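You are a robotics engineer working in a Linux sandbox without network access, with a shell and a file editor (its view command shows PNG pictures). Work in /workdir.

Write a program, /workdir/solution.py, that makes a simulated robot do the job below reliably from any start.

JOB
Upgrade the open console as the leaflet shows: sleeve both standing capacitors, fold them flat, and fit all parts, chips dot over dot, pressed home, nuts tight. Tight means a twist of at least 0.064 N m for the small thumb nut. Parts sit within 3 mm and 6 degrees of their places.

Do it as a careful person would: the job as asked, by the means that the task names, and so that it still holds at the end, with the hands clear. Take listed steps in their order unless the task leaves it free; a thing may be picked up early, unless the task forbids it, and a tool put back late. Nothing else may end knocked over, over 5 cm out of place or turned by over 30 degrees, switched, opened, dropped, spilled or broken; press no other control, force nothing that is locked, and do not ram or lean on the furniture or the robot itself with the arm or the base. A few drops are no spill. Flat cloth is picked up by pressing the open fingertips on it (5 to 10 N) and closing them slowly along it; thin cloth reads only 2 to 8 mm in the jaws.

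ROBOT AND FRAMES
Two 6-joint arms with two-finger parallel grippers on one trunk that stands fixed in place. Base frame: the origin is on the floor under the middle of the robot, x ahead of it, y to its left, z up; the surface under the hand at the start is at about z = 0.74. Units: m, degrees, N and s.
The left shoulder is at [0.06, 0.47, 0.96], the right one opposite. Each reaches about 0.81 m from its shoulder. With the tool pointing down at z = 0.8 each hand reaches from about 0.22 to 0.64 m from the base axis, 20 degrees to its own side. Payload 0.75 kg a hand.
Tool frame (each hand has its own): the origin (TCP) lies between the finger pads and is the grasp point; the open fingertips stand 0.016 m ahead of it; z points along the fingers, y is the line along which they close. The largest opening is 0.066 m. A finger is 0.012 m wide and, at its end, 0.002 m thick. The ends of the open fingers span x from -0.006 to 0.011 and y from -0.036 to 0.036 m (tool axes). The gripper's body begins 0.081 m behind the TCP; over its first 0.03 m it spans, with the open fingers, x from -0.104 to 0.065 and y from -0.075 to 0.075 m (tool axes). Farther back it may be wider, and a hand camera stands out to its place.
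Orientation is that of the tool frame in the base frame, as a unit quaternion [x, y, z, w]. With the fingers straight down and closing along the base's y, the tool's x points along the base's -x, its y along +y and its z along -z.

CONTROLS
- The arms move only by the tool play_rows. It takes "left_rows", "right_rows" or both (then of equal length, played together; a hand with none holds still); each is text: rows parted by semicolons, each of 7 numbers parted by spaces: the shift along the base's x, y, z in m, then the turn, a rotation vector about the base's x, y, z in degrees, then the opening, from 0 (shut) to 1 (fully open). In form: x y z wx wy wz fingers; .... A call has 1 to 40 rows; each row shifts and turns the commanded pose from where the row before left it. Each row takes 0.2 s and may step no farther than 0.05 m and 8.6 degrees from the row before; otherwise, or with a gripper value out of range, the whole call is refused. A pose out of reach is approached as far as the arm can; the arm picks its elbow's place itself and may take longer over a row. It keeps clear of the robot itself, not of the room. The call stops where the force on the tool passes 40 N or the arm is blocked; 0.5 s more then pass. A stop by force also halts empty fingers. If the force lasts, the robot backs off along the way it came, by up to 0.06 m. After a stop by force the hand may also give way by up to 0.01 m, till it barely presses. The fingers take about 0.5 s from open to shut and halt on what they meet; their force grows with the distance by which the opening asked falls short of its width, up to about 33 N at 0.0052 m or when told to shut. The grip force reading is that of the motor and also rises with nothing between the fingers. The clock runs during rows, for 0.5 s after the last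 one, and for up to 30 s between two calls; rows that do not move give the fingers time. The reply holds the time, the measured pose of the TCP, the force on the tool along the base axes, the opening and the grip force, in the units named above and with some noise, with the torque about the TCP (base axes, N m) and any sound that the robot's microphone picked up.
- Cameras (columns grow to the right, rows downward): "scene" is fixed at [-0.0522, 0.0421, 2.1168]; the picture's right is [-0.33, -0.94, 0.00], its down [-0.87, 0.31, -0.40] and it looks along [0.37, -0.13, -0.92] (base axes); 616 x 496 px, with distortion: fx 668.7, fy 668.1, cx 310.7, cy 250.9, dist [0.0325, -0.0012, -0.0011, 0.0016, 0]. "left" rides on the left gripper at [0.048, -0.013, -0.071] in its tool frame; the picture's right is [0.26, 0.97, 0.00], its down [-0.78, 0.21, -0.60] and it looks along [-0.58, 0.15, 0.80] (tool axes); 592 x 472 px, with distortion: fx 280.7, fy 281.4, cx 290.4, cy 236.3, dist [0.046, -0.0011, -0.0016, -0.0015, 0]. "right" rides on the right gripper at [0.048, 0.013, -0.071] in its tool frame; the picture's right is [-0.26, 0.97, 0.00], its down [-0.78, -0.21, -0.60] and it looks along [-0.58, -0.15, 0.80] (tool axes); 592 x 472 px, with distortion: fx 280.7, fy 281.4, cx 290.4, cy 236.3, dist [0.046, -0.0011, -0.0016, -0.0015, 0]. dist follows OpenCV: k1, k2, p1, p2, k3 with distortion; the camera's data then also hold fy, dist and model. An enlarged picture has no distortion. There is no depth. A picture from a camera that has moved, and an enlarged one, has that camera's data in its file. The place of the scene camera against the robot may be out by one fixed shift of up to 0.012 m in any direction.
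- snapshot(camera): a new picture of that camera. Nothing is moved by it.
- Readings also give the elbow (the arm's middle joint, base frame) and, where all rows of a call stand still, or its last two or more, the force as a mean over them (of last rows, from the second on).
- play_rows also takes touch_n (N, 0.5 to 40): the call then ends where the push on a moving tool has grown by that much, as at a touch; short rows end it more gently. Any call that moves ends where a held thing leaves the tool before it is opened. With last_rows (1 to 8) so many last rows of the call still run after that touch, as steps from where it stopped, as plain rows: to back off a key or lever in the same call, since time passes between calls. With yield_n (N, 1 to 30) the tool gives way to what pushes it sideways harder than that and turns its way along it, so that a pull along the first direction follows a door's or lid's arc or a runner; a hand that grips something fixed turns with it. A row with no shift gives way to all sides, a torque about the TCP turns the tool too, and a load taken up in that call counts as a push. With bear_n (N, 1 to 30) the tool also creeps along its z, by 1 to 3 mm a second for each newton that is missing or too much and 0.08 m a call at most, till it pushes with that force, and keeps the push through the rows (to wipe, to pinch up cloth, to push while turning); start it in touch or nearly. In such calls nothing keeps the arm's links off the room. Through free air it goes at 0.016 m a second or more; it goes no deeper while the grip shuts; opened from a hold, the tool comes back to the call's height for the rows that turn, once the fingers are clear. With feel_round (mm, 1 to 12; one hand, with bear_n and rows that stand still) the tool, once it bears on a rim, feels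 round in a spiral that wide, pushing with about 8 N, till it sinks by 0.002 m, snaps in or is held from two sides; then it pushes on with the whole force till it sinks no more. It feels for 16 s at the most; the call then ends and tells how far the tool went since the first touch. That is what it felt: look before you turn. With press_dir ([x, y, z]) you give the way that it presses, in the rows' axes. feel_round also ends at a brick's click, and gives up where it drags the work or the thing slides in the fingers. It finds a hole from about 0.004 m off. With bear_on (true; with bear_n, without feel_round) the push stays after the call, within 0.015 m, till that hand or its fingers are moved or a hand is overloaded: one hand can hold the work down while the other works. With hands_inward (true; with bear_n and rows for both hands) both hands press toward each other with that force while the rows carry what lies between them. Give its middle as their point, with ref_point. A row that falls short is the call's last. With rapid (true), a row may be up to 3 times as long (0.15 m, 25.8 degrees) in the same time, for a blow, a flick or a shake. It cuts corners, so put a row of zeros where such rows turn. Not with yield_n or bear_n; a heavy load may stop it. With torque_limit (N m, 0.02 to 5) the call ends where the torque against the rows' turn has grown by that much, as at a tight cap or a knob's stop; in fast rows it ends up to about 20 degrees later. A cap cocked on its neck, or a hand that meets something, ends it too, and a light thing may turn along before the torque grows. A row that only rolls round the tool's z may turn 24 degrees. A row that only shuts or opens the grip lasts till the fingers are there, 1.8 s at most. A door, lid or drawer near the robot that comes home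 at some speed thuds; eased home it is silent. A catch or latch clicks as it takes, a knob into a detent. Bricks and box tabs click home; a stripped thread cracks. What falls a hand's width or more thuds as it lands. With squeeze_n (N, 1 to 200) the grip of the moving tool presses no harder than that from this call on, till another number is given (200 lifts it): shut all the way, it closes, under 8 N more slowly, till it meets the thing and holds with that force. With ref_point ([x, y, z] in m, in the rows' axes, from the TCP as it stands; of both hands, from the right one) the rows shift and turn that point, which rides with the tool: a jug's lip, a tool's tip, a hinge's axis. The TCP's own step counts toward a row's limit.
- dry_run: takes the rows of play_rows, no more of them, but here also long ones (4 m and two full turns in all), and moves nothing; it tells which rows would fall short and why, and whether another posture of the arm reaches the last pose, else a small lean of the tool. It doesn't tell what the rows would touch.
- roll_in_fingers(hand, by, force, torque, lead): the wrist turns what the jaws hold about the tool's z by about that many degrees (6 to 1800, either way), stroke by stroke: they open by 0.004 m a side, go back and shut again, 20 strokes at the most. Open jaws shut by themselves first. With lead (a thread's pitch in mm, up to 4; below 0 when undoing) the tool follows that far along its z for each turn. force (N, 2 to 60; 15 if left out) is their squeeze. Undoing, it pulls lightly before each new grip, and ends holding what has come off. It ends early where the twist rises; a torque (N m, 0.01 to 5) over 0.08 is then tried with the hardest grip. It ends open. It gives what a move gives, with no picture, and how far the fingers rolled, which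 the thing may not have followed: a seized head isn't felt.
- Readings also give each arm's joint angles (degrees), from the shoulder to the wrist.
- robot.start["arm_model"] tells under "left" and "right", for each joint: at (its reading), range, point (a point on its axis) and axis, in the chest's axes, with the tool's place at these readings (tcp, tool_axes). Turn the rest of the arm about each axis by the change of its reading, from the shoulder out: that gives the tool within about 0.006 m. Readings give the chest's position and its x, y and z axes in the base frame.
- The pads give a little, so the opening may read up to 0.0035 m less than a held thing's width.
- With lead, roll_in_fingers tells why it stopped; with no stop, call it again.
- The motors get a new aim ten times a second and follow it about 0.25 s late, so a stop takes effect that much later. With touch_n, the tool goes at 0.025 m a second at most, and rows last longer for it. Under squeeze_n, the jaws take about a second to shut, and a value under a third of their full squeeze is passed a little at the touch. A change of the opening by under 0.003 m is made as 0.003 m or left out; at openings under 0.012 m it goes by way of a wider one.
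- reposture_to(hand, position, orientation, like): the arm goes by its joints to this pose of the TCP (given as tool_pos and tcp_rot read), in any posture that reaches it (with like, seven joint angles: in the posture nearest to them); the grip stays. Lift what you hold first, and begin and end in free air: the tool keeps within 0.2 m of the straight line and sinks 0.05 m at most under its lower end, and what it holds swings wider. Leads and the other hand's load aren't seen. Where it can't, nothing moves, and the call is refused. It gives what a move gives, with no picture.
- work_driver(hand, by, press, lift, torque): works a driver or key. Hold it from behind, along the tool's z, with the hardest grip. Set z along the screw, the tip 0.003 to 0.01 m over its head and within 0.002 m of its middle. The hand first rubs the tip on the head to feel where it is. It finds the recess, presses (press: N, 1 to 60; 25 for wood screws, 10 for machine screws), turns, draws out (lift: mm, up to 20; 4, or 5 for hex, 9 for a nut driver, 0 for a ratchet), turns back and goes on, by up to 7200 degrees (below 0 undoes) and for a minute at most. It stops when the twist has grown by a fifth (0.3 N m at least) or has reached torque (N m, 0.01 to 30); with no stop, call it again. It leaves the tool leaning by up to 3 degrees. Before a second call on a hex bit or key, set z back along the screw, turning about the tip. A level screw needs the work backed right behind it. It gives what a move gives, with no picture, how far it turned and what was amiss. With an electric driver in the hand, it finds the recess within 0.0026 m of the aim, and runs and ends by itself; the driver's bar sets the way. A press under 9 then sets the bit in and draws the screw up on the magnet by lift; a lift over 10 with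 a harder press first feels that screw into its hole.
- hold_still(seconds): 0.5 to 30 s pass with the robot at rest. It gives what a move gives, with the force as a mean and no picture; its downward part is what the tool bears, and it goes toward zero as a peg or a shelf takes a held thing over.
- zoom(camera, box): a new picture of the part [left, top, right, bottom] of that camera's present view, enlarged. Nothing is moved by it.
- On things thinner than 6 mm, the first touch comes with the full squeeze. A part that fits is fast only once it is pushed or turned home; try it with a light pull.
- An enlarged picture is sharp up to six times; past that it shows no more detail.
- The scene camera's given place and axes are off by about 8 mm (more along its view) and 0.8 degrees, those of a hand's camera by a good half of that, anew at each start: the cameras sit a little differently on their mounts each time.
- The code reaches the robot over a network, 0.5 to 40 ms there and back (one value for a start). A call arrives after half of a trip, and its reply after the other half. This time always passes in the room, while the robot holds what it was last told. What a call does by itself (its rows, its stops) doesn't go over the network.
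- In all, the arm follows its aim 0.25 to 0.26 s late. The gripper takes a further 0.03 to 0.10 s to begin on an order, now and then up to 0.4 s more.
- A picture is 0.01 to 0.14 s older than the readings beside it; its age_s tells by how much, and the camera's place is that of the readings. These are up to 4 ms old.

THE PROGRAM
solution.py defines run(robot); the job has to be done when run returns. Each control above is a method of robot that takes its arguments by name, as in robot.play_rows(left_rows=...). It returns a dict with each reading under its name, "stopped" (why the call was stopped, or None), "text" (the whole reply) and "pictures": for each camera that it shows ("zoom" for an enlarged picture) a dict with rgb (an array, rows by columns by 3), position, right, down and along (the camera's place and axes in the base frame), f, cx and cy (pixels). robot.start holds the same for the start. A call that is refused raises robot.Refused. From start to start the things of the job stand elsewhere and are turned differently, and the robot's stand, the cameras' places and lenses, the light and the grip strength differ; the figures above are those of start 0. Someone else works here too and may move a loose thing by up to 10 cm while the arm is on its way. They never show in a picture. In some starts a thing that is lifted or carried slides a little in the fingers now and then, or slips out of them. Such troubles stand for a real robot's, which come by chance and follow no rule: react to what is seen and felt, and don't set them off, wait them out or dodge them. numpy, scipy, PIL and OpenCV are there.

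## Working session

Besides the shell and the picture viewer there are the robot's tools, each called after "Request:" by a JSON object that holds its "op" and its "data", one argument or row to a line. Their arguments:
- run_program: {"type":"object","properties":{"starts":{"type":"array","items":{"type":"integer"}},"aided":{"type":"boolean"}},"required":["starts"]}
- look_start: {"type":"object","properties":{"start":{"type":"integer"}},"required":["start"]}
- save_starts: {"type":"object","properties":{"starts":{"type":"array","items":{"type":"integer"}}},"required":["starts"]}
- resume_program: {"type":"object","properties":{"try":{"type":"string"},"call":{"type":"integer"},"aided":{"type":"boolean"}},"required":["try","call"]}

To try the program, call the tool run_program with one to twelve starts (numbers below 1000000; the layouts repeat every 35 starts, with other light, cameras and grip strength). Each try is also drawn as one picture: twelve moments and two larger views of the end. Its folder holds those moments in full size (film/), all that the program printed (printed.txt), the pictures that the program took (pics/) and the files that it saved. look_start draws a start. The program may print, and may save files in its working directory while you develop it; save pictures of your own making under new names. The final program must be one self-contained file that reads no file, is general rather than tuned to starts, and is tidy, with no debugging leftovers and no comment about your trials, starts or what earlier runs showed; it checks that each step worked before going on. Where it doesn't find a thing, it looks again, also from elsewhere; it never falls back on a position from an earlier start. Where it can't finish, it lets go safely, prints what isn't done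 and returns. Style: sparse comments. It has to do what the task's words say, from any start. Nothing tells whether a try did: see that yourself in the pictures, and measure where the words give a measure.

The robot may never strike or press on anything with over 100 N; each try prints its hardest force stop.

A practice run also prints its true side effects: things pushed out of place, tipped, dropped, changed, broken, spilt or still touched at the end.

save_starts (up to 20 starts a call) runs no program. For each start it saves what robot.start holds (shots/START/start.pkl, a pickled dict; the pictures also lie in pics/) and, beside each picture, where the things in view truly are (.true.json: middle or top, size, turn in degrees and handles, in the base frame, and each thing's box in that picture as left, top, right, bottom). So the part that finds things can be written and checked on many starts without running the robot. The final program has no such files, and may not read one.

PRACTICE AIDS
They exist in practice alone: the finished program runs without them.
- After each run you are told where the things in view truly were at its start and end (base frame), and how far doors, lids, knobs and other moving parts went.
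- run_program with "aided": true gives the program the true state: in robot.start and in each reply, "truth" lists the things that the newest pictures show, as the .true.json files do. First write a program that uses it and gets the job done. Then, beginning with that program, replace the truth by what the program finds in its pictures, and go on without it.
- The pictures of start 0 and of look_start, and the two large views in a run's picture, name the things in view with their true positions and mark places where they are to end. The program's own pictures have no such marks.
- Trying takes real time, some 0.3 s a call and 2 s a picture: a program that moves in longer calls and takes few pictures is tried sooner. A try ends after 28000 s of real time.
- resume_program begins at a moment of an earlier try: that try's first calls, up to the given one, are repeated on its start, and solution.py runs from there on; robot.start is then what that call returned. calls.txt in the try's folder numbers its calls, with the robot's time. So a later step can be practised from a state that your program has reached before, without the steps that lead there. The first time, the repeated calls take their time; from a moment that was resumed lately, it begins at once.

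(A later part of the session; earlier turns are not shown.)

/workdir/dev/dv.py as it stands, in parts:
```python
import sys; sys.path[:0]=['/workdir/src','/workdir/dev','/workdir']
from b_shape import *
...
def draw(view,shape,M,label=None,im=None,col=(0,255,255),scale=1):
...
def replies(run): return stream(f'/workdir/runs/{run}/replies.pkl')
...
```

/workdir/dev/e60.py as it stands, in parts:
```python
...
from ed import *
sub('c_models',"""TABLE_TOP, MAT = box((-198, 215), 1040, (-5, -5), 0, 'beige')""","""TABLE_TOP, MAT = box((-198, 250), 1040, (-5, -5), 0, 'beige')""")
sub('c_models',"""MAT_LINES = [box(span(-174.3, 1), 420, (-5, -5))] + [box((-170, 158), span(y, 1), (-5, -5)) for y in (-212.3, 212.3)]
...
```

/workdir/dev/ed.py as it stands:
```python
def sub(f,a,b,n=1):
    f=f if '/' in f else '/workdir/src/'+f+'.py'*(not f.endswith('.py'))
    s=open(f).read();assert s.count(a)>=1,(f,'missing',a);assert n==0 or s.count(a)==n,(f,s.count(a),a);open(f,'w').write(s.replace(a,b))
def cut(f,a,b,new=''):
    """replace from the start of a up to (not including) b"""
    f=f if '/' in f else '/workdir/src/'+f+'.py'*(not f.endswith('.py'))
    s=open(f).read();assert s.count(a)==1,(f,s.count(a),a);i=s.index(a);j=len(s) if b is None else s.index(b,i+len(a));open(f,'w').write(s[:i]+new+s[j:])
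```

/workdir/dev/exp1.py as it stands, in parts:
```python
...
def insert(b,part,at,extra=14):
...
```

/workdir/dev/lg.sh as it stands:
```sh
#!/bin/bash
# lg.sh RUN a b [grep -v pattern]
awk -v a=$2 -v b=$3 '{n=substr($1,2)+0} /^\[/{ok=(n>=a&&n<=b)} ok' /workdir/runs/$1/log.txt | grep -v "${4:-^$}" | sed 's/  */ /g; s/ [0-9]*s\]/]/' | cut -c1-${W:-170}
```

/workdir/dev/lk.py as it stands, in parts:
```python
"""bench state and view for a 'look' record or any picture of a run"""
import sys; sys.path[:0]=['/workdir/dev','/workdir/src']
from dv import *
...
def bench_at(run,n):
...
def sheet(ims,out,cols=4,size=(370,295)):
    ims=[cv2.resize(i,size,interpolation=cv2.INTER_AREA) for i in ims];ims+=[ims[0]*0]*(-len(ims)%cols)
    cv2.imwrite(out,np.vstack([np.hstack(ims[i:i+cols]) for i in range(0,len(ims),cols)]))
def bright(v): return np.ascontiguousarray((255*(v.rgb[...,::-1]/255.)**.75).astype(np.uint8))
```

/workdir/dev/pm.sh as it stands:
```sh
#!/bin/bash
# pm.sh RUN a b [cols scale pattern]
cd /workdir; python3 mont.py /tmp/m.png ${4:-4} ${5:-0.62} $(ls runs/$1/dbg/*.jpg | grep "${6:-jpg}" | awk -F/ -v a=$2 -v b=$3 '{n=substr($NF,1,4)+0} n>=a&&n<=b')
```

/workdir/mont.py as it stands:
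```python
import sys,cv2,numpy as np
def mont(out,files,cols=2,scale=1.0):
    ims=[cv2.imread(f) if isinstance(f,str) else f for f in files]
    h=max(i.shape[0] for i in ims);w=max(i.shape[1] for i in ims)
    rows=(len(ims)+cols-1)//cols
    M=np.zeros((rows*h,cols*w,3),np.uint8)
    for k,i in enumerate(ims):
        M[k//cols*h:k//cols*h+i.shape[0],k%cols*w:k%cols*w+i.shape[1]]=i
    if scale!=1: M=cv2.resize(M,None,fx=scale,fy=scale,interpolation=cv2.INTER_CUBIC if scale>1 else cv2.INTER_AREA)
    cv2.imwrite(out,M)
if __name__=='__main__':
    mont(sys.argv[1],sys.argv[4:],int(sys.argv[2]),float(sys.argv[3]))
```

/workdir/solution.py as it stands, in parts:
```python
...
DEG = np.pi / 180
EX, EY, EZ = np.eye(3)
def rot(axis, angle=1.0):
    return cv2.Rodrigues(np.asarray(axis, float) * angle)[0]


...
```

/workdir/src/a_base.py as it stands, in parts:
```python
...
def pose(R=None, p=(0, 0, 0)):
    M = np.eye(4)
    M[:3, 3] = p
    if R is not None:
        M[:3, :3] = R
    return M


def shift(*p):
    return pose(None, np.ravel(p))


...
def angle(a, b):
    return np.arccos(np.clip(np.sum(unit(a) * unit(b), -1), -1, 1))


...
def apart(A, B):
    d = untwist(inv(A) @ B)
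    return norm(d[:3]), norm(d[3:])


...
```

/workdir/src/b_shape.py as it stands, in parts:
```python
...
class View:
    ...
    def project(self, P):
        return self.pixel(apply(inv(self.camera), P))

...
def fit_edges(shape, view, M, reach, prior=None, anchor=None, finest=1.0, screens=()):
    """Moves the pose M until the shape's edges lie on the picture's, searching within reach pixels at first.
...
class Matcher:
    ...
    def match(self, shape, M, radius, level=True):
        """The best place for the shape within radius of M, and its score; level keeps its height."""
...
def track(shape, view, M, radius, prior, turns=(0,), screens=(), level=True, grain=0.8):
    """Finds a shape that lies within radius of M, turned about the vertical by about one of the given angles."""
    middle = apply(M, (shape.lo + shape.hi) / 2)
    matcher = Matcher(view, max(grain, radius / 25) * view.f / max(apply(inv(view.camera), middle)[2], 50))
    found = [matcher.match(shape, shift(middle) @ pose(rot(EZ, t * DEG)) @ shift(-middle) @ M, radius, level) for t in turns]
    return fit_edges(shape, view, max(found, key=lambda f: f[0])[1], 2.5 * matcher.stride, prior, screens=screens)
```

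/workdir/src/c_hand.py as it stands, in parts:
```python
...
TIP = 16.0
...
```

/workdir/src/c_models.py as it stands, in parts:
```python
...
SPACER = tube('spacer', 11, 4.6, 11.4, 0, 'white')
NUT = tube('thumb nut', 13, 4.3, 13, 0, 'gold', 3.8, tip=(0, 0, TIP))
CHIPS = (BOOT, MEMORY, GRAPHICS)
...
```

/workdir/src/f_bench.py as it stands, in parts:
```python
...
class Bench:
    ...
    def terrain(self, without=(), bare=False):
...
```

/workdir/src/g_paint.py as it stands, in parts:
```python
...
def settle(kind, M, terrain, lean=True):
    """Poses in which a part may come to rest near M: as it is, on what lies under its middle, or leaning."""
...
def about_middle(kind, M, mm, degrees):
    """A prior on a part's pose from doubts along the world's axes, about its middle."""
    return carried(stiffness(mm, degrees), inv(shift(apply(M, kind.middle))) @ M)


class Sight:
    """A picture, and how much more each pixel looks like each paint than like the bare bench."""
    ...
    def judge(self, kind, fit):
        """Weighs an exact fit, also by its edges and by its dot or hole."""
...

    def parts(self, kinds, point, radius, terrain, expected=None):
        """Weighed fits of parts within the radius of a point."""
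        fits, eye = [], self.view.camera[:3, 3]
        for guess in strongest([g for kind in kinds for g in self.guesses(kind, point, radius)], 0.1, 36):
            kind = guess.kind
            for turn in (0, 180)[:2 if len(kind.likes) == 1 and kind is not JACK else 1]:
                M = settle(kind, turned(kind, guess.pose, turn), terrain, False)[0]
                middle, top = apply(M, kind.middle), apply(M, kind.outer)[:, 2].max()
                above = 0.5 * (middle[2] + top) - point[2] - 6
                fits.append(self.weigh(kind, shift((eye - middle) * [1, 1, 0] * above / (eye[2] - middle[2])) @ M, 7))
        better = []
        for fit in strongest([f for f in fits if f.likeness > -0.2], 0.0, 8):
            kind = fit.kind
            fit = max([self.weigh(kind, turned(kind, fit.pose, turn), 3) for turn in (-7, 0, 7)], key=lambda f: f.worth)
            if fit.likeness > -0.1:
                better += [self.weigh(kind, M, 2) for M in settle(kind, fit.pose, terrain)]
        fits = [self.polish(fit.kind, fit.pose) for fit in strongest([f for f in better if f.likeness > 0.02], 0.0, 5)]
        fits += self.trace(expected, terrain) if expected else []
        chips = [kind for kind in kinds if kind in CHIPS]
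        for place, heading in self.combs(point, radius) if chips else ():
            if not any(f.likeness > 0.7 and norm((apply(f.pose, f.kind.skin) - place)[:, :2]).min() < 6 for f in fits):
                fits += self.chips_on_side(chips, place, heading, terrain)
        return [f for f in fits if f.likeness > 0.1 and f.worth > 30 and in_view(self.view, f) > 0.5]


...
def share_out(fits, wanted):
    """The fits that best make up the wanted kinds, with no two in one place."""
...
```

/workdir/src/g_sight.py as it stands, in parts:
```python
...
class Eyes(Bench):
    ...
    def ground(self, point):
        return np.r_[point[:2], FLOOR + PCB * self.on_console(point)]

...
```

```bash
cd /workdir; W=200 dev/lg.sh 014_start18 1235 1306 'feel' | head -90
```

```text
[1235] descend 9.11 [ 0.31 -0.06 -0.5 ]
[1236] descend 3 [ 0.75 -0.18 0.17]
[1237] descend 0 [ 0.45 -0.12 0.03]
[1237] at grasp 5.04 [ 0.45 -0.12 0.03]
[1238] gripped 12.9 13.0 14.6
[1242] held 0.64 75.6 [-0.55 0.13 -0.4 0.33 0.93 -0.82] 12.9
[1243] console 0.7 409.01 [ 0.65 0.99 -0.14 0.41 -0.11 -0.26]
[1246] held 0.61 75.6 [-0.43 0.13 -0.59 0.29 0.96 -0.74] 12.9
[1247] console 0.71 405.96 [-0.04 0.04 -0.17 0.44 -0.1 -0.01]
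[1249] descend 2.5 [ 0.69 -0.59 2.88]
[1250] descend 2.5 [ 0.23 -0.75 2.36]
[1251] descend 2.5 [-0.75 0.63 -0.49]
[1256] left thumb nut 4.37
[1257] stayed behind thumb nut 0.0
[1264] console 0.73 270.45 [-0.01 0.5 0.39 0.23 0.31 -0.19]
[1265] descend 14 [-0.4 -0.49 0.22]
[1266] descend 7 [-0.27 -0.45 0.1 ]
[1267] descend 0 [-0.14 -0.34 -1.22]
[1268] stroke 0.0 [ 2.17 -1.08 2.52] 14.1 drift [-0.08 -1.28 -0.24]
[1273] console 0.68 197.73 [-0.12 0.39 0.52 0.23 0.3 -0.03]
[1275] stroke 300.0 [ 3.56 -0.7 3.16] 14.4 drift [-0.31 -1.24 -0.1 ]
[1280] console 0.7 200.98 [0.95 1.07 0.46 0.28 0.28 0.44]
[1282] stroke 600.0 [3.2 0.83 1.84] 14.1 drift [-1.82 -0.19 0.01]
[1287] console 0.69 200.05 [0.83 1.67 0.4 0.28 0.33 0.84]
[1289] stroke 900.0 [ 2.58 -0.49 2.92] 14.4 drift [-4.42 0.7 -0.02]
[1294] console 0.21 212.66 [-7.66 -6.33 1.56 -1.22 3.4 -4.29]
[1295] descend 7 [-1.68 -0.53 -3.38]
[1296] descend 7 [-0.68 -0.31 -1.86]
[1297] descend 0 [ 0.73 -1.04 -2.04]
[1298] stroke 1200.0 [ 1.34 0.72 -0.12] 0.0 drift [-4.42 0.7 -0.02]
[1302] console 0.17 283.88 [-4.04 -9.64 -4.3 -1.59 0.81 -0.07]
[1302] in place thumb nut 0.35 [ 1. 1.62 -0.35] 0.12 False
[1305] console 0.27 454.6 [-13.64 -8.49 -1.83 -2.21 -1.52 -2.93]
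[1305] in place thumb nut 0.21 [ 2.04 0.55 -0.07] 0.41 False
```

```bash
cd /workdir; W=200 dev/lg.sh 014_start10 300 345 | head -60; python3 dev/sm.py 014_start4 | cut -c1-200 | head -40
```

```text
[301] refit boot chip 0.72 [ 0.84 0.19 0.1 -0.5 -0.22 -0.2 ]
[302] descend 6.0 [ 1.66 -2.57 0.76]
[303] descend 3 [ 0.65 -1.17 0.42]
[304] descend -2.46 [ 1.78 -2.16 0.69]
[304] at grasp 0.96 [ 1.78 -2.16 -1.77]
[305] gripped 15.5 15.6 16.2
[309] held 0.76 159.52 [-0.2 0.53 -0.63 0.28 -0.66 -0.15] 15.5
[310] console 0.73 734.12 [ 0.65 0.26 0.01 -0.07 0.11 -0.06]
[313] held 0.79 161.77 [-0.13 0.55 -0.59 0.38 -0.46 -0.31] 15.5
[314] console 0.74 701.0 [-0.13 -0.05 -0.09 -0.07 0.12 0.03]
[316] descend 2.5 [-0.03 0.04 -0.4 ]
[317] feel 4.5 [ 0.35 -1.46 5.29] 1.19 2.9
[318] feel 2.5 [-0.32 -0.83 3.15] 0.0 3.0
[319] feel 0.5 [ 0.09 -1.85 2.69] 1.55 3.7
[320] feel -1.5 [ 0.63 -3.02 2.6 ] 3.45 4.0
[321] feel -3.5 [ 0.66 -3.34 2.41] 5.26 5.4
[322] sway 1 -3.5 [ 0.55 -1.5 2.32]
[322] left boot chip 2.32
[324] press 10 [-0.94 2.39 -0.03] [-9. 9.7 10.7] []
[325] press 18 [-0.98 2.79 -0.07] [-1.7 0.6 16.1] []
[329] TROUBLE stopped in row 4 (left hand): the force on the tool passed its limit at 40 N (the readings are from after the stop); the commanded pose is now the measured one
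[336] console 0.68 1397.57 [ 0. 0.01 0.18 -0.21 0.16 0. ]
[339] console 0.71 664.38 [ 0.62 -0.31 -0.04 -0.26 0.07 -0. ]
[341] descend 10 [0.69 0.82 0.27]
[342] descend 2.5 [-0.09 -0.03 0.11]
[343] feel 3 [ 0.68 -0.23 3.15] 0.0 2.9
[344] feel 1 [ 0.06 -0.58 1.42] 0.0 4.6
[345] feel -1 [ 0.2 -0.47 1.29] 1.87 10.6
== 014_start4
 0 sleeve  463s DRAG DRAG DRAG DRAG DRAG DRAG @213:Ls4.97 @234:Ls3.98 @254:Rf2.3~ left=0.73 seen [ 0.29 -0.61 0.65] in(0.9)
 1 sleeve  66s @301:Rf2.15~ left=1.04 seen [ 0.54 -0.5  1.3 ] in(0.91)
 2 boot  228s fold[0.71 0.51 0.2  0.22 0.19 0.25] fold[0.89 0.54 0.34 0.15 0.23 0.31] @370:Ls8.17 st @394:Ls6.5 st @417:Ls2.29 <<421 the boot chip lies the other way round>> @421:Ls4.95 @441:Rf1.63 le
 3 memory  143s @477:Ls2.6 @498:Ls8.18 @518:Rf0.91~ left=0.77 p10 p18 p24 in(0.76) p12 p20!
 4 memory  161s st @574:Ls6.63 st @598:Ls2.31 @619:Rf1.19 left=0.48 p10 p18!
 5 spacer  65s @657:Rf0.53~~ left=-0.54 seen [ 0.08 -0.77 -0.57] in(0.85)
 6 spacer  50s @702:Rf1.0 left=-0.62 seen [ 0.13 -0.62 -0.7 ] in(0.88)
 7 upgrad  45s @743:Rf0.82 left=0.97 p10 p18!
 8 thumb  200s @780:Rf1.42 left=4.59 STAYED | | | | | | | tw0.16 tw0.21 tw0.24
 9 thumb  466s @904:Rs5.18 <<910 the thumb nut has gone>> st @915:Rs5.18 <<921 the thumb nut has gone>> st @926:Rf4.44 <<941 the thumb nut has turned in the fingers>> @952:Lf4.02 <<956 the thumb nut d
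10 graphi  67s @1147:Rf0.86 left=1.7 p10 p18 p24 in(0.83) p12 p20 p27!
11 modula  85s @1198:Ls3.15 @1219:Rf0.32 left=-0.45
12 heat  100s @1256:Ls1.96 @1279:Rf0.18~ left=-0.65 seen [ 0.23 -0.76 -0.26] in(0.61)
13 jack  49s @1324:Rf0.6 left=1.06 p10 p18!
14 cartri  52s @1362:Rf0.26~ left=0.74 seen [ 0.52 -0.38 0.99] in(0.95)
 in(0.53) in(0.95) END [] cpu 562 s, 368 MB
```

```bash
cd /workdir; dev/pm.sh 014_start18 1263 1333 4 0.6; W=200 dev/lg.sh 014_start18 1333 1420 'feel\|descend' | head -50
```

```text
[1335] console 0.71 277.22 [ 0.03 0.96 0.3 0.29 0.32 -0.08]
[1339] stroke 0.0 [ 1.44 -1.03 1.38] 13.7 drift [-9.62 -4.34 -0.11]
[1344] console 0.69 193.08 [0.05 0.1 0.57 0.4 0.35 0.08]
[1346] stroke 300.0 [ 0.29 -0.91 4. ] 14.8 drift [-9.63 -4.08 0. ]
[1351] console 0.7 196.08 [-0.01 0.36 0.35 0.3 0.32 0.05]
[1353] stroke 600.0 [ 2.72 -0.97 2.59] 14.4 drift [-9.91 -3.94 -0.05]
[1358] console 0.7 201.81 [ 1.08 -0.08 0.58 0.26 0.3 -0.14]
[1360] stroke 900.0 [ 2.36 -0. 3.8 ] 14.8 drift [-9.69 -2.65 0.14]
[1365] console 0.7 195.77 [0.02 0.56 0.17 0.3 0.32 0.15]
[1367] stroke 1200.0 [ 2.03 -0.29 4.4 ] 14.8 drift [-10.29 -2.51 -0.1 ]
[1372] console 0.7 196.82 [0.01 0.56 0.49 0.38 0.32 0.19]
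[1375] stroke 1500.0 [ 0.77 -0.67 5.63] 14.1 drift [-10.88 -2.39 -0.03]
[1376] twist -138.61 0.05 0.61 13.7
[1377] twist -126.65 0.11 0.65 12.9
[1378] twist -115.38 0.23 1.38 13.3
[1379] twist -115.32 0.26 1.32 13.3
[1380] twist -102.73 0.15 0.73 13.7
[1381] twist -102.73 0.1 0.73 13.7
[1382] twist -90.15 -0.03 0.15 13.3
[1383] twist -79.24 0.22 1.24 12.6
[1384] twist -78.82 0.17 0.82 12.6
[1386] STEP 9 thumb nut True
[1386] plan graphics chip right final 1.12 0.32 0.31 0.49 tip [-0.53 0. 6.52] z [ 0.38 0. -0.92] y [-0. -1. -0.]
[1390] confirm graphics chip 0.82 [-0.22 0.57 -0.16 0.28 0.1 -0.08] own 1209.27 1.3 [('sleeve', 73), ('graphics chip', 495), ('graphics chip', 688), ('graphics chip', 688)] False
[1393] refit graphics chip 0.82 [-0.29 -0.01 0.18 0.24 0.04 0.01]
[1396] at grasp 11.76 [-0.33 0.28 0.48]
[1397] gripped 15.5 15.6 12.9
[1401] held 0.82 198.19 [0.09 0.01 0.01 0.26 1.09 0.27] 15.5
[1402] console 0.8 425.57 [-0.37 -0.09 0.2 0.2 0.02 0.2 ]
[1405] held 0.82 198.44 [ 0.09 0.01 -0.03 0.23 1.26 0.28] 15.5
[1406] console 0.8 429.14 [ 0.37 0.26 -0.04 0.23 0.01 -0. ]
[1412] left graphics chip 0.47
[1414] press 10 [-0.11 -0.31 -0.05] [-2.4 -3.5 9.9] []
[1415] press 18 [-0.1 -0.72 -0.05] [14.7 12.8 19.6] []
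[1416] press 24 [-0.21 -0.8 0.06] [-2.4 -1.9 19.8] []
```

View /tmp/m.png

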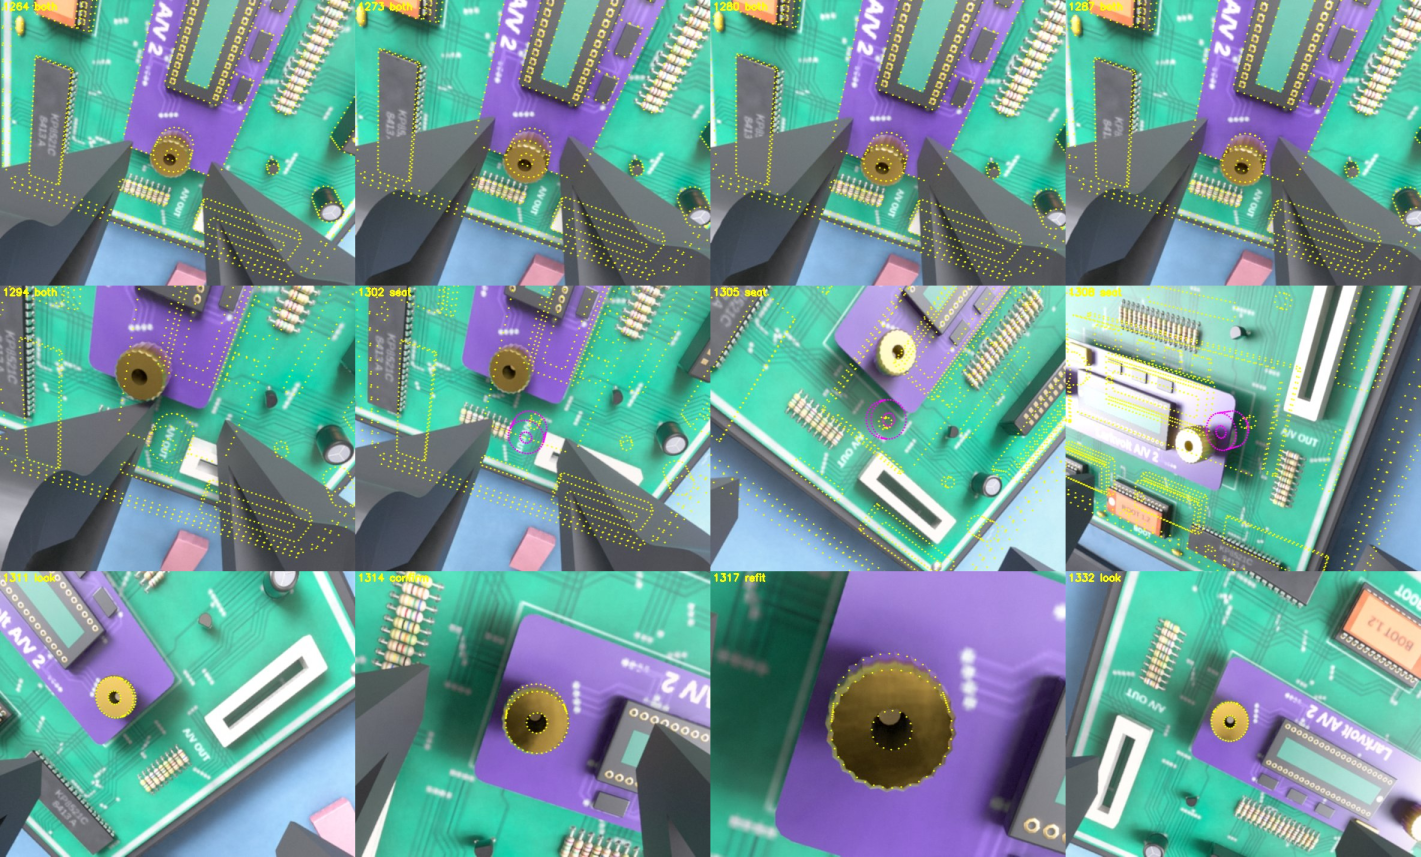

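```bash
cd /workdir; python3 - <<'E'
import sys; sys.path[:0]=['/workdir/dev']
from dv import *
for n,name,kw,d in replies('014_start10'):
    if 321<=n<=333:
        print(n,name,{k:(v.count(';')+1,v.split(';')[-1]) if 'rows' in k else v for k,v in kw.items()},d.get('left_tool_pos'),d.get('left_force'),d.get('left_finger_gap'),d.get('left_gripper_force'),d.get('left_joint angles'),[l for l in d['text'].split('\n') if 'heard' in l or 'stop' in l])
E
grep -h "console" runs/014_*/log.txt | awk '$4<0.48' | wc -l; grep -h "\] console" runs/014_*/log.txt | wc -l; grep "\] console" runs/014_*/log.txt | awk '$4<0.48' | cut -c1-120
```

```text
321 play_rows {'left_rows': (2, '0.000000 0.000000 0.000000 0.000000 0.000000 0.000000 0.000000')} [0.4458, -0.1026, 0.7922] [0.7, -0.7, 5.4] 0.0155 16.2 [49.3, 67.8, 0.0, 35.5, 31.6, 50.4, -54.3] []
322 play_rows {'left_rows': (21, '0.000000 0.000000 0.000000 0.000000 0.000000 0.000000 0.000000')} [0.4459, -0.1009, 0.792] [-7.7, 8.2, 4.8] 0.0155 16.2 [49.2, 67.5, 0.0, 36.1, 31.7, 50.5, -54.1] []
323 play_rows {'left_rows': (2, '0.000000 0.000000 0.000000 0.000000 0.000000 0.000000 0.000000'), 'squeeze_n': 200} [0.4458, -0.1009, 0.792] [-7.0, 7.7, 5.9] 0.0151 33.3 [49.2, 67.5, 0.0, 36.1, 31.7, 50.5, -53.9] []
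324 play_rows {'left_rows': (5, '0.000000 0.000000 0.000000 0.000000 0.000000 0.000000 0.000000')} [0.445, -0.0988, 0.792] [-9.0, 9.7, 10.7] 0.0151 33.4 [49.1, 67.7, 0.0, 35.3, 31.0, 52.0, -53.3] []
325 play_rows {'left_rows': (5, '0.000000 0.000000 0.000000 0.000000 0.000000 0.000000 0.000000')} [0.445, -0.0985, 0.792] [-1.7, 0.6, 16.1] 0.0151 33.0 [49.2, 67.9, 0.0, 34.9, 30.7, 52.4, -53.0] []
326 play_rows {'left_rows': (5, '0.000000 0.000000 0.000000 0.000000 0.000000 0.000000 0.000000')} [0.4446, -0.0977, 0.794] [-13.8, 16.1, 1.6] 0.0151 33.0 [49.1, 67.1, 0.0, 36.3, 31.2, 51.6, -53.5] ['stops so far: 1, the hardest at 40 N', 'stopped in row 4 (left hand): the force on the tool passed its limit at 40 N (the readings are from after the stop); the commanded pose is now the measured one']
327 play_rows {'left_rows': (4, '0.000000 0.000000 0.000000 0.000000 0.000000 0.000000 0.387879')} [0.4446, -0.0981, 0.7943] [-1.4, 1.4, 1.2] 0.0252 0.1 [49.1, 67.1, 0.0, 36.2, 31.3, 51.7, -53.5] ['stops so far: 1, the hardest at 40 N']
328 play_rows {'left_rows': (3, '0.000000 0.000000 0.000000 0.000000 0.000000 0.000000 0.387879')} [0.4441, -0.0964, 0.8041] [9.5, -11.1, -5.8] 0.0252 0.0 [49.1, 66.1, 0.0, 35.9, 30.3, 53.3, -52.2] ['stops so far: 1, the hardest at 40 N']
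329 play_rows {'left_rows': (2, '0.000000 0.000000 0.000000 0.000000 0.000000 0.000000 0.721212')} [0.4444, -0.0969, 0.8053] [13.2, -14.9, -5.5] 0.0473 0.0 [49.1, 66.1, 0.0, 35.9, 30.4, 53.2, -52.3] ['stops so far: 1, the hardest at 40 N']
330 play_rows {'left_rows': (2, '0.000000 0.000000 0.000000 0.000000 0.000000 0.000000 0.777273')} [0.4441, -0.0965, 0.8067] [-3.0, 3.9, -4.9] 0.0512 0.0 [49.1, 65.6, 0.0, 36.7, 30.5, 52.9, -52.6] ['stops so far: 1, the hardest at 40 N']
331 play_rows {'left_rows': (4, '0.000000 0.000000 0.000000 0.000000 0.000000 0.000000 0.777273')} [0.4434, -0.0947, 0.8324] [-0.1, 1.3, -5.9] 0.0512 0.0 [49.1, 63.2, 0.0, 36.1, 28.9, 55.9, -50.4] ['stops so far: 1, the hardest at 40 N']
332 reposture_to {'hand': 'left', 'position': [np.float64(0.4466644119625446), np.float64(-0.09822026628232809), np.float64(0.8558349652584871)], 'like': [np.float64(49.093964497800464), np.float64(63.22182638006479), np.float64(0.0), np.float64(36.11377277048281), np.float64(28.92306359123703), np.float64(55.89549345124388), np.float64(-50.35795073729575)], 'orientation': [np.float64(0.6622390016642141), np.float64(0.6757319182495475), np.float64(-0.2304219992302444), np.float64(0.22744577728396984)]} [0.4434, -0.0942, 0.8314] [12.8, -14.4, -0.8] 0.0512 0.0 [49.1, 63.2, 0.0, 36.3, 28.9, 55.8, -50.5] ['stops so far: 1, the hardest at 40 N']
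333 play_rows {'left_rows': (16, '0.000000 0.000000 0.000000 0.000000 0.000000 0.000000 0.777273')} [0.272, 0.3725, 1.0089] [8.2, -5.2, 2.2] 0.0512 0.0 [24.0, -23.5, 0.0, 123.2, 0.9, 79.6, 26.0] ['stops so far: 1, the hardest at 40 N']
5
717
runs/014_start18/log.txt:[217 403s] console 0.46 479.7 [-0.04  0.2   0.01 -0.14 -0.03  0.08]
runs/014_start18/log.txt:[1294 2670s] console 0.21 212.66 [-7.66 -6.33  1.56 -1.22  3.4  -4.29]
runs/014_start18/log.txt:[1302 2680s] console 0.17 283.88 [-4.04 -9.64 -4.3  -1.59  0.81 -0.07]
runs/014_start18/log.txt:[1305 2686s] console 0.27 454.6 [-13.64  -8.49  -1.83  -2.21  -1.52  -2.93]
runs/014_start18/log.txt:[1308 2693s] console 0.26 564.32 [-15.71  -7.33   1.19  -1.28   1.49  -4.13]
```

```bash
cd /workdir; W=210 dev/lg.sh 014_start4 895 1030 'feel\|descend\|twist\|console' | head -70; dev/pm.sh 014_start4 900 1015 6 0.4
```

```text
[904] STEP 8 thumb nut True
[904] plan thumb nut right stage 5.18 0.14 0.18 0.14 tip [2.2 0. 5. ] z [1. 0. 0.] y [0. 1. 0.]
[907] confirm thumb nut 0.23 [ 0.25 0.4 -0.22 -8.07 0.24 -0.04] own 119.51 0.54 [('thumb nut', 70), ('thumb nut', 71), ('thumb nut', 78), ('thumb nut', 78)] False
[910] refit thumb nut 0.17 [ 0.25 -0.09 0.29 -0.16 0.12 -0. ]
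[910] TROUBLE the thumb nut has gone
[915] study thumb nut [ 540.63 -476.58 745. ] thumb nut [ 540.96 -477.39 745.83] up -0.00 worth 117 like 0.56 False;
[915] plan thumb nut right stage 5.18 0.15 0.18 0.14 tip [2.2 0. 5. ] z [1. 0. 0.] y [0. 1. 0.]
[918] confirm thumb nut 0.23 [0.52 0.71 1.28 4.74 0. 0.02] own 135.51 0.61 [('thumb nut', 83), ('thumb nut', 76), ('thumb nut', 93), ('thumb nut', 88), ('thumb nut', 54)] False
[921] refit thumb nut 0.17 [ 0.29 0.28 -0.01 -1.13 -0.08 -0. ]
[921] TROUBLE the thumb nut has gone
[926] study thumb nut [ 540.78 -476.13 745. ] thumb nut [ 540.8 -477.31 746.32] up 0.02 worth 110 like 0.51 False;
[926] plan thumb nut right final 4.44 1.2 0.29 2.94 tip [-1.97 0. 11.17] z [-0.79 0. -0.61] y [0. 1. 0.]
[929] confirm thumb nut 0.34 [-0.3 -0.37 -2.58 -3.65 0.32 -0.11] own 78.02 0.35 [('thumb nut', 155), ('thumb nut', 170), ('thumb nut', 153)] True
[932] refit thumb nut 0.3 [ 0.75 0.14 0.2 -0.38 -0.01 -0.01]
[935] at grasp 1.72 [ 1.06 -0.98 -0.41]
[936] gripped 12.8 13.0 14.9
[941] held 0.22 56.9 [-1.39 -0.05 -0.36 0.06 -1.04 0.26] 12.8
[941] TROUBLE the thumb nut has turned in the fingers
[946] held 0.28 53.9 [ 0.93 -0.13 -0.05 0.04 0.71 0.31] 12.8
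[952] plan thumb nut left final 4.02 0.79 0.29 2.94 tip [-1.97 0. 11.17] z [-0.79 0. -0.61] y [0. 1. 0.]
[956] confirm thumb nut 0.34 [ 1.5 0.17 -2.04 2.23 0.55 -0. ] own 140.48 0.62 [('thumb nut', 155), ('thumb nut', 149), ('thumb nut', 166), ('thumb nut', 169)] True
[956] TROUBLE the thumb nut does not lie as it seemed to
[961] study thumb nut [ 349.15 -139.54 745. ] thumb nut [ 349.36 -139.71 751.65] up -0.01 worth 139 like 0.69 False;
[961] plan thumb nut right stage 5.43 0.3 0.2 0.23 tip [1.18 0. 4.56] z [ 0.97 0. -0.26] y [0. 1. 0.]
[965] confirm thumb nut 0.36 [ 0.65 -0.81 -0.87 0.7 -0.43 0. ] own 190.19 0.92 [('thumb nut', 73), ('thumb nut', 52)] False
[968] refit thumb nut 0.22 [-0.03 0.58 -0.16 0.42 -0.09 -0. ]
[971] at grasp 3.54 [ 0.1 -0.79 -0.19]
[972] gripped 12.9 13.0 10.1
[976] held 0.16 70.8 [-0.27 -0.11 0.11 -0.05 -4.39 0. ] 12.8
[982] plan thumb nut right final 3.5 0.96 0.29 2.25 tip [1.43 0. 5.03] z [-0.71 0. -0.71] y [-0. -1. -0.]
[985] confirm thumb nut 0.35 [-0.5 1.37 1.61 5.66 -0.86 -0.05] own 143.75 0.71 [('thumb nut', 51), ('thumb nut', 191)] True
[985] TROUBLE the thumb nut does not lie as it seemed to
[988] study thumb nut [ 350.15 -139.29 745. ] thumb nut [ 349.53 -138.16 751.48] up 0.00 worth 295 like 1.43 False;
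[988] plan thumb nut right stage 5.16 0.13 0.18 0.14 tip [2.2 0. 5. ] z [1. 0. 0.] y [0. 1. 0.]
[991] confirm thumb nut 0.51 [-0.15 -0.3 0.08 3.06 0.48 -0.01] own 340.26 1.53 [('thumb nut', 196), ('thumb nut', 196), ('thumb nut', 132)] False
[994] refit thumb nut 0.38 [-0.32 0.24 0.23 1.04 0.18 0. ]
[997] at grasp 4.64 [-0.69 -0.86 -0.06]
[998] gripped 12.9 13.0 15.1
[1002] held 0.53 83.8 [ 0.83 0.12 -0.07 0.07 1.82 0.12] 12.9
[1008] plan thumb nut right final 3.64 1.19 0.3 2.15 tip [-2.1 0. 11.11] z [-0.71 0. -0.71] y [0. 1. 0.]
[1011] confirm thumb nut 0.51 [ 1.47 0.61 2.04 2.45 -0.22 0. ] own 109.48 0.49 [('thumb nut', 48), ('thumb nut', 64), ('thumb nut', 69), ('thumb nut', 67)] True
[1011] TROUBLE the thumb nut does not lie as it seemed to
[1016] study thumb nut [ 350.09 -139.95 745. ] thumb nut [ 350.01 -139.91 751.65] up 0.01 worth 216 like 1.04 False;
[1016] plan thumb nut right final 4.95 2.4 0.29 2.25 tip [1.43 0. 5.03] z [-0.71 0. -0.71] y [-0. -1. -0.]
[1019] confirm thumb nut 0.42 [ 0.11 0.06 0.4 -1.82 0.94 -0.03] own 167.56 0.81 [('thumb nut', 60), ('thumb nut', 56)] False
[1022] refit thumb nut 0.35 [-0.28 0.39 -0.04 0.52 -0.22 0.01]
[1025] at grasp 4.25 [ 0.01 -0.14 0.17]
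[1026] gripped 12.9 13.0 15.3
[1030] held 0.55 58.95 [ 0.08 0.12 -0.99 -0.07 1.75 0.06] 12.9
```

View /tmp/m.png

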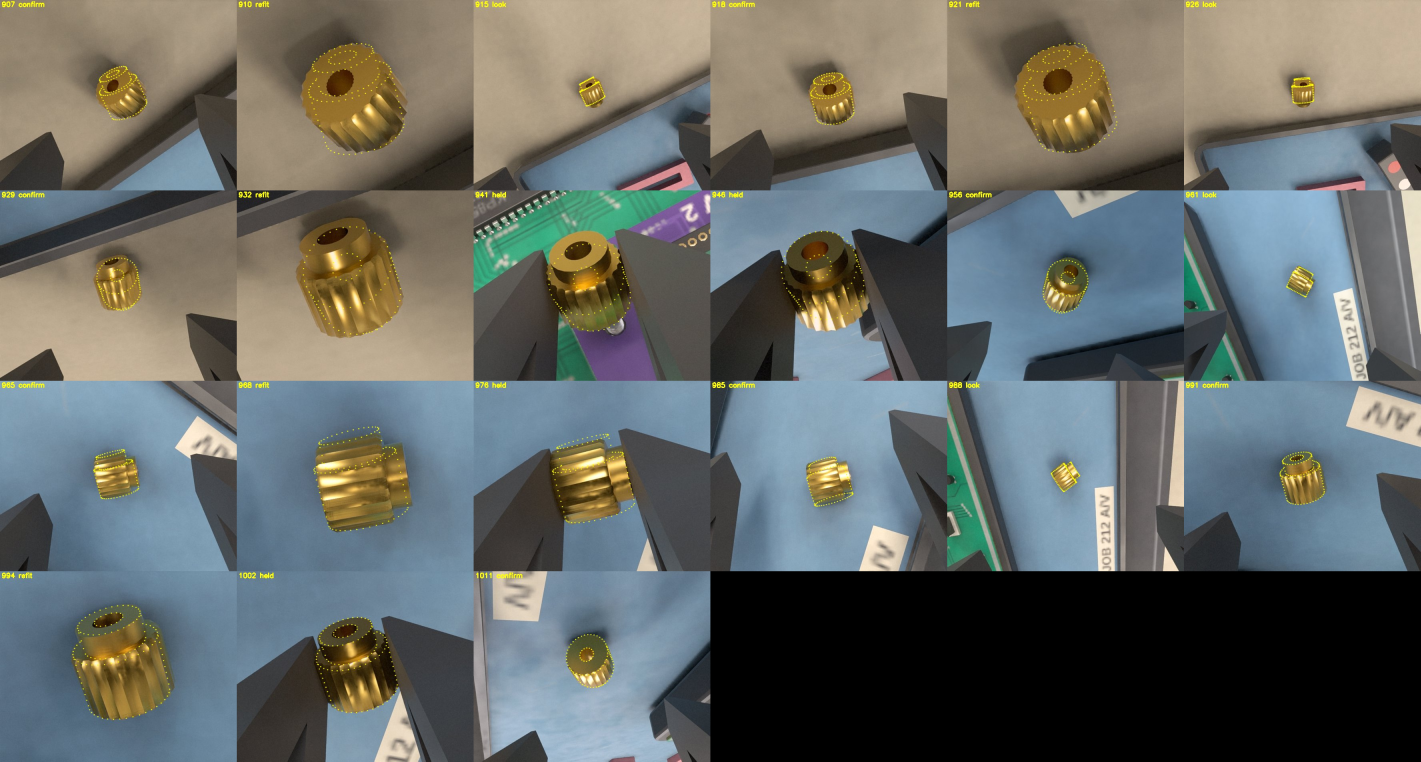

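```bash
cd /workdir; cat > dev/t55.py <<'E'
import sys; sys.path[:0]=['/workdir/dev','/workdir/src']
from lk import *
import time
run='014_start4';ims=[]
for n,pt in [(907,(540.6,-477,746.5)),(910,(540.6,-477,746.5)),(915,(540.6,-477,746.5)),(918,(540.6,-477,746.5)),(926,(540.6,-477,746.5)),(929,(540.6,-477,746.5)),(956,(349.3,-139.6,751.5)),(961,(349.3,-139.6,751.5)),(965,(349.3,-139.6,751.5)),(968,(349.3,-139.6,751.5)),(985,(350,-139,751.5)),(1011,(350,-139,751.5))]:
    b,v,st=bench_at(run,n);pt=np.array(pt);s=Sight(b,v,b.ground(pt))
    t=time.time();res=[]
    for lie,turn in [(0,0),(2,0)]+[(1,a) for a in range(0,360,30)]:
        M=shift(pt-[0,0,6.5])@pose(rot(EZ,turn*DEG))@NUT.lies[lie]
        f=track(NUT.shape,v,M,4,about_middle(NUT,M,(3,3,1),(3,3,10)),(-10,0,10) if lie==1 else (0,),grain=.4)
        p=s.judge(NUT,f);res.append((p.worth,f.score,lie,turn,p))
    print(n,round(time.time()-t,1),'by worth',[(round(r[0]),round(r[1],2),r[2],r[3]) for r in sorted(res,key=lambda r:-r[0])[:4]],'\n      by score',[(round(r[0]),round(r[1],2),r[2],r[3]) for r in sorted(res,key=lambda r:-r[1])[:4]])
    P=max(s.parts([NUT],b.ground(pt),24,b.terrain(bare=True)),key=lambda p:p.worth,default=None)
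    best=max(res,key=lambda r:r[1])[4]
    if P: print('      parts',round(P.worth),round(P.score,2),round(np.degrees(angle(P.pose[:3,2],best.pose[:3,2]))))
    im=draw(v,NUT.shape,best.pose,im=bright(v));u=v.project(pt);h=16*s.scale
    im=cv2.warpAffine(im,np.array([[150/h,0,150-u[0]*150/h],[0,150/h,150-u[1]*150/h]]),(300,300),flags=cv2.INTER_CUBIC);cv2.putText(im,str(n),(2,14),0,.5,(0,255,255),1);ims.append(im)
sheet(ims,'/tmp/m.png',6,(250,250))
E
python3 dev/t55.py
```

```text
907 1.0 by worth [(130, np.float64(0.29), 1, 270), (118, np.float64(0.2), 1, 90), (107, np.float64(0.23), 1, 60), (86, np.float64(0.29), 2, 0)] 
      by score [(130, np.float64(0.29), 1, 270), (86, np.float64(0.29), 2, 0), (70, np.float64(0.29), 1, 180), (82, np.float64(0.28), 1, 240)]
      parts 109 0.24 160
910 1.1 by worth [(175, np.float64(0.19), 1, 270), (145, np.float64(0.19), 1, 240), (118, np.float64(0.17), 1, 60), (102, np.float64(0.17), 1, 90)] 
      by score [(145, np.float64(0.19), 1, 240), (86, np.float64(0.19), 1, 180), (65, np.float64(0.19), 1, 210), (175, np.float64(0.19), 1, 270)]
      parts 115 0.15 165
915 2.0 by worth [(118, np.float64(0.34), 1, 180), (116, np.float64(0.45), 1, 0), (111, np.float64(0.31), 1, 90), (96, np.float64(0.36), 1, 30)] 
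      by score [(116, np.float64(0.45), 1, 0), (29, np.float64(0.42), 2, 0), (69, np.float64(0.41), 1, 330), (75, np.float64(0.4), 1, 150)]
      parts 63 0.31 62
918 0.8 by worth [(184, np.float64(0.28), 1, 270), (159, np.float64(0.31), 1, 240), (140, np.float64(0.28), 1, 300), (122, np.float64(0.32), 1, 0)] 
      by score [(115, np.float64(0.34), 1, 180), (80, np.float64(0.33), 2, 0), (122, np.float64(0.32), 1, 0), (159, np.float64(0.31), 1, 240)]
      parts 95 0.27 86
926 1.9 by worth [(126, np.float64(0.42), 1, 0), (121, np.float64(0.38), 1, 300), (115, np.float64(0.36), 1, 120), (109, np.float64(0.32), 1, 270)] 
      by score [(64, np.float64(0.43), 0, 0), (126, np.float64(0.42), 1, 0), (103, np.float64(0.41), 1, 30), (97, np.float64(0.39), 1, 150)]
      parts 104 0.41 89
929 1.1 by worth [(150, np.float64(0.34), 0, 0), (123, np.float64(0.3), 1, 0), (106, np.float64(0.29), 1, 330), (98, np.float64(0.38), 1, 180)] 
      by score [(98, np.float64(0.38), 1, 180), (150, np.float64(0.34), 0, 0), (98, np.float64(0.33), 1, 30), (95, np.float64(0.33), 2, 0)]
      parts 175 0.31 91
956 1.0 by worth [(219, np.float64(0.49), 1, 300), (218, np.float64(0.48), 1, 330), (160, np.float64(0.4), 2, 0), (153, np.float64(0.35), 0, 0)] 
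      by score [(219, np.float64(0.49), 1, 300), (218, np.float64(0.48), 1, 330), (160, np.float64(0.4), 2, 0), (153, np.float64(0.35), 0, 0)]
      parts 173 0.4 89
961 1.9 by worth [(233, np.float64(0.59), 1, 300), (225, np.float64(0.56), 1, 330), (191, np.float64(0.49), 1, 240), (186, np.float64(0.48), 1, 210)] 
      by score [(233, np.float64(0.59), 1, 300), (225, np.float64(0.56), 1, 330), (191, np.float64(0.49), 1, 240), (150, np.float64(0.49), 1, 60)]
      parts 143 0.5 96
965 1.0 by worth [(215, np.float64(0.5), 1, 300), (197, np.float64(0.34), 1, 60), (190, np.float64(0.5), 1, 330), (171, np.float64(0.42), 1, 30)] 
      by score [(190, np.float64(0.5), 1, 330), (215, np.float64(0.5), 1, 300), (171, np.float64(0.42), 1, 30), (77, np.float64(0.42), 0, 0)]
      parts 194 0.33 93
968 1.0 by worth [(223, np.float64(0.42), 1, 300), (213, np.float64(0.47), 1, 330), (149, np.float64(0.22), 1, 210), (148, np.float64(0.21), 1, 30)] 
      by score [(213, np.float64(0.47), 1, 330), (223, np.float64(0.42), 1, 300), (119, np.float64(0.37), 1, 150), (61, np.float64(0.29), 1, 240)]
      parts 162 0.21 97
985 1.3 by worth [(212, np.float64(0.56), 1, 30), (158, np.float64(0.27), 1, 300), (137, np.float64(0.38), 1, 120), (106, np.float64(0.31), 1, 150)] 
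      by score [(212, np.float64(0.56), 1, 30), (68, np.float64(0.42), 1, 210), (137, np.float64(0.38), 1, 120), (53, np.float64(0.35), 0, 0)]
      parts 214 0.56 0
1011 0.9 by worth [(122, np.float64(0.52), 1, 150), (120, np.float64(0.52), 1, 120), (79, np.float64(0.33), 1, 90), (54, np.float64(0.31), 1, 300)] 
      by score [(122, np.float64(0.52), 1, 150), (120, np.float64(0.52), 1, 120), (51, np.float64(0.34), 1, 30), (79, np.float64(0.33), 1, 90)]
      parts 118 0.51 2
```

View /tmp/m.png

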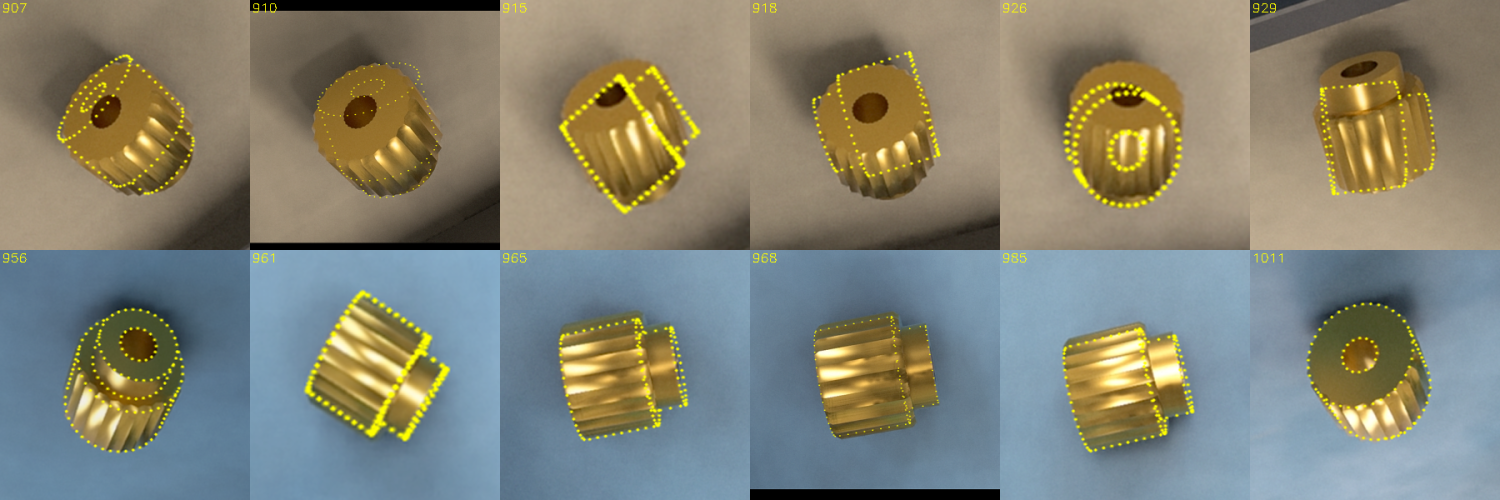

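```bash
cd /workdir; cat > dev/e61.py <<'E'
import sys; sys.path.insert(0,'/workdir/dev')
from ed import *
sub('c_models',"""3.8, tip=(0, 0, TIP))""","""3.8, tip=(0, 0, TIP), props=[rot(EY, 65 * DEG)])""")
sub('g_paint',"""    def parts(self, kinds, point, radius, terrain, expected=None):""","""    def nut_at(self, middle, terrain):
        \"\"\"The best of all the ways that a nut may lie at a place, since its outline hardly tells them apart.\"\"\"
        fits = []
        for lie in NUT.lies:
            for turn in range(0, 360, 360 if abs(lie[2, 2]) > 0.9 else 30):
                M = settle(NUT, pose(rot(EZ, turn * DEG), middle) @ lie, terrain, False)[0]
                M = self.matchers[0].match(NUT.shape, M, 4)[1]
                fits.append(fit_edges(NUT.shape, self.view, M, 1.5 * self.scale, about_middle(NUT, M, (3, 3, 1), (3, 3, 12))))
        return max((self.judge(NUT, fit) for fit in sorted(fits, key=lambda f: -f.score)[:5]), key=lambda f: f.worth)

    def parts(self, kinds, point, radius, terrain, expected=None):""")
sub('g_paint',"""        chips = [kind for kind in kinds if kind in CHIPS]
""","""        if radius < 30:
            fits += [self.nut_at(f.middle, terrain) for f in share_out(fits, [NUT]) if f.likeness > 0.2]
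        chips = [kind for kind in kinds if kind in CHIPS]
""")
E
python3 dev/e61.py; cat > dev/t56.py <<'E'
import sys; sys.path[:0]=['/workdir/dev','/workdir/src']
from lk import *
import time
run='014_start4';ims=[]
for n,pt in [(907,(540.6,-477,746.5)),(910,(540.6,-477,746.5)),(915,(540.6,-477,746.5)),(918,(540.6,-477,746.5)),(926,(540.6,-477,746.5)),(929,(540.6,-477,746.5)),(956,(349.3,-139.6,751.5)),(961,(349.3,-139.6,751.5)),(965,(349.3,-139.6,751.5)),(968,(349.3,-139.6,751.5)),(985,(350,-139,751.5)),(1011,(350,-139,751.5))]:
    b,v,st=bench_at(run,n);pt=np.array(pt);s=Sight(b,v,b.ground(pt))
    t=time.time()
    R=sorted(s.parts([NUT],b.ground(pt),24,b.terrain(bare=True)),key=lambda p:-p.worth)
    print(n,round(time.time()-t,1),[(round(p.worth),round(float(p.score),2),round(np.degrees(np.arccos(p.pose[2,2]))),round(np.degrees(np.arctan2(p.pose[1,2],p.pose[0,2]))),p.dotted) for p in R[:4]])
    best=R[0]
    im=draw(v,NUT.shape,best.pose,im=bright(v));u=v.project(pt);h=16*s.scale
    im=cv2.warpAffine(im,np.array([[150/h,0,150-u[0]*150/h],[0,150/h,150-u[1]*150/h]]),(300,300),flags=cv2.INTER_CUBIC);cv2.putText(im,str(n),(2,14),0,.5,(0,255,255),1);ims.append(im)
sheet(ims,'/tmp/m.png',6,(250,250))
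E
python3 dev/t56.py
```

```text
Traceback (most recent call last):
  File "/workdir/dev/t56.py", line 8, in <module>
    R=sorted(s.parts([NUT],b.ground(pt),24,b.terrain(bare=True)),key=lambda p:-p.worth)
             ~~~~~~~^^^^^^^^^^^^^^^^^^^^^^^^^^^^^^^^^^^^^^^^^^^^
  File "/workdir/src/g_paint.py", line 297, in parts
    fits += [self.nut_at(f.middle, terrain) for f in share_out(fits, [NUT]) if f.likeness > 0.2]
             ~~~~~~~~~~~^^^^^^^^^^^^^^^^^^^
  File "/workdir/src/g_paint.py", line 274, in nut_at
    M = self.matchers[0].match(NUT.shape, M, 4)[1]
        ~~~~~~~~~~~~~~~~~~~~~~^^^^^^^^^^^^^^^^^
  File "/workdir/src/b_shape.py", line 351, in match
    dy, dx = np.mgrid[-r:r + 1, -r:r + 1].reshape(2, -1)
             ~~~~~~~~^^^^^^^^^^^^^^^^^^^^
ValueError: negative dimensions are not allowed
```

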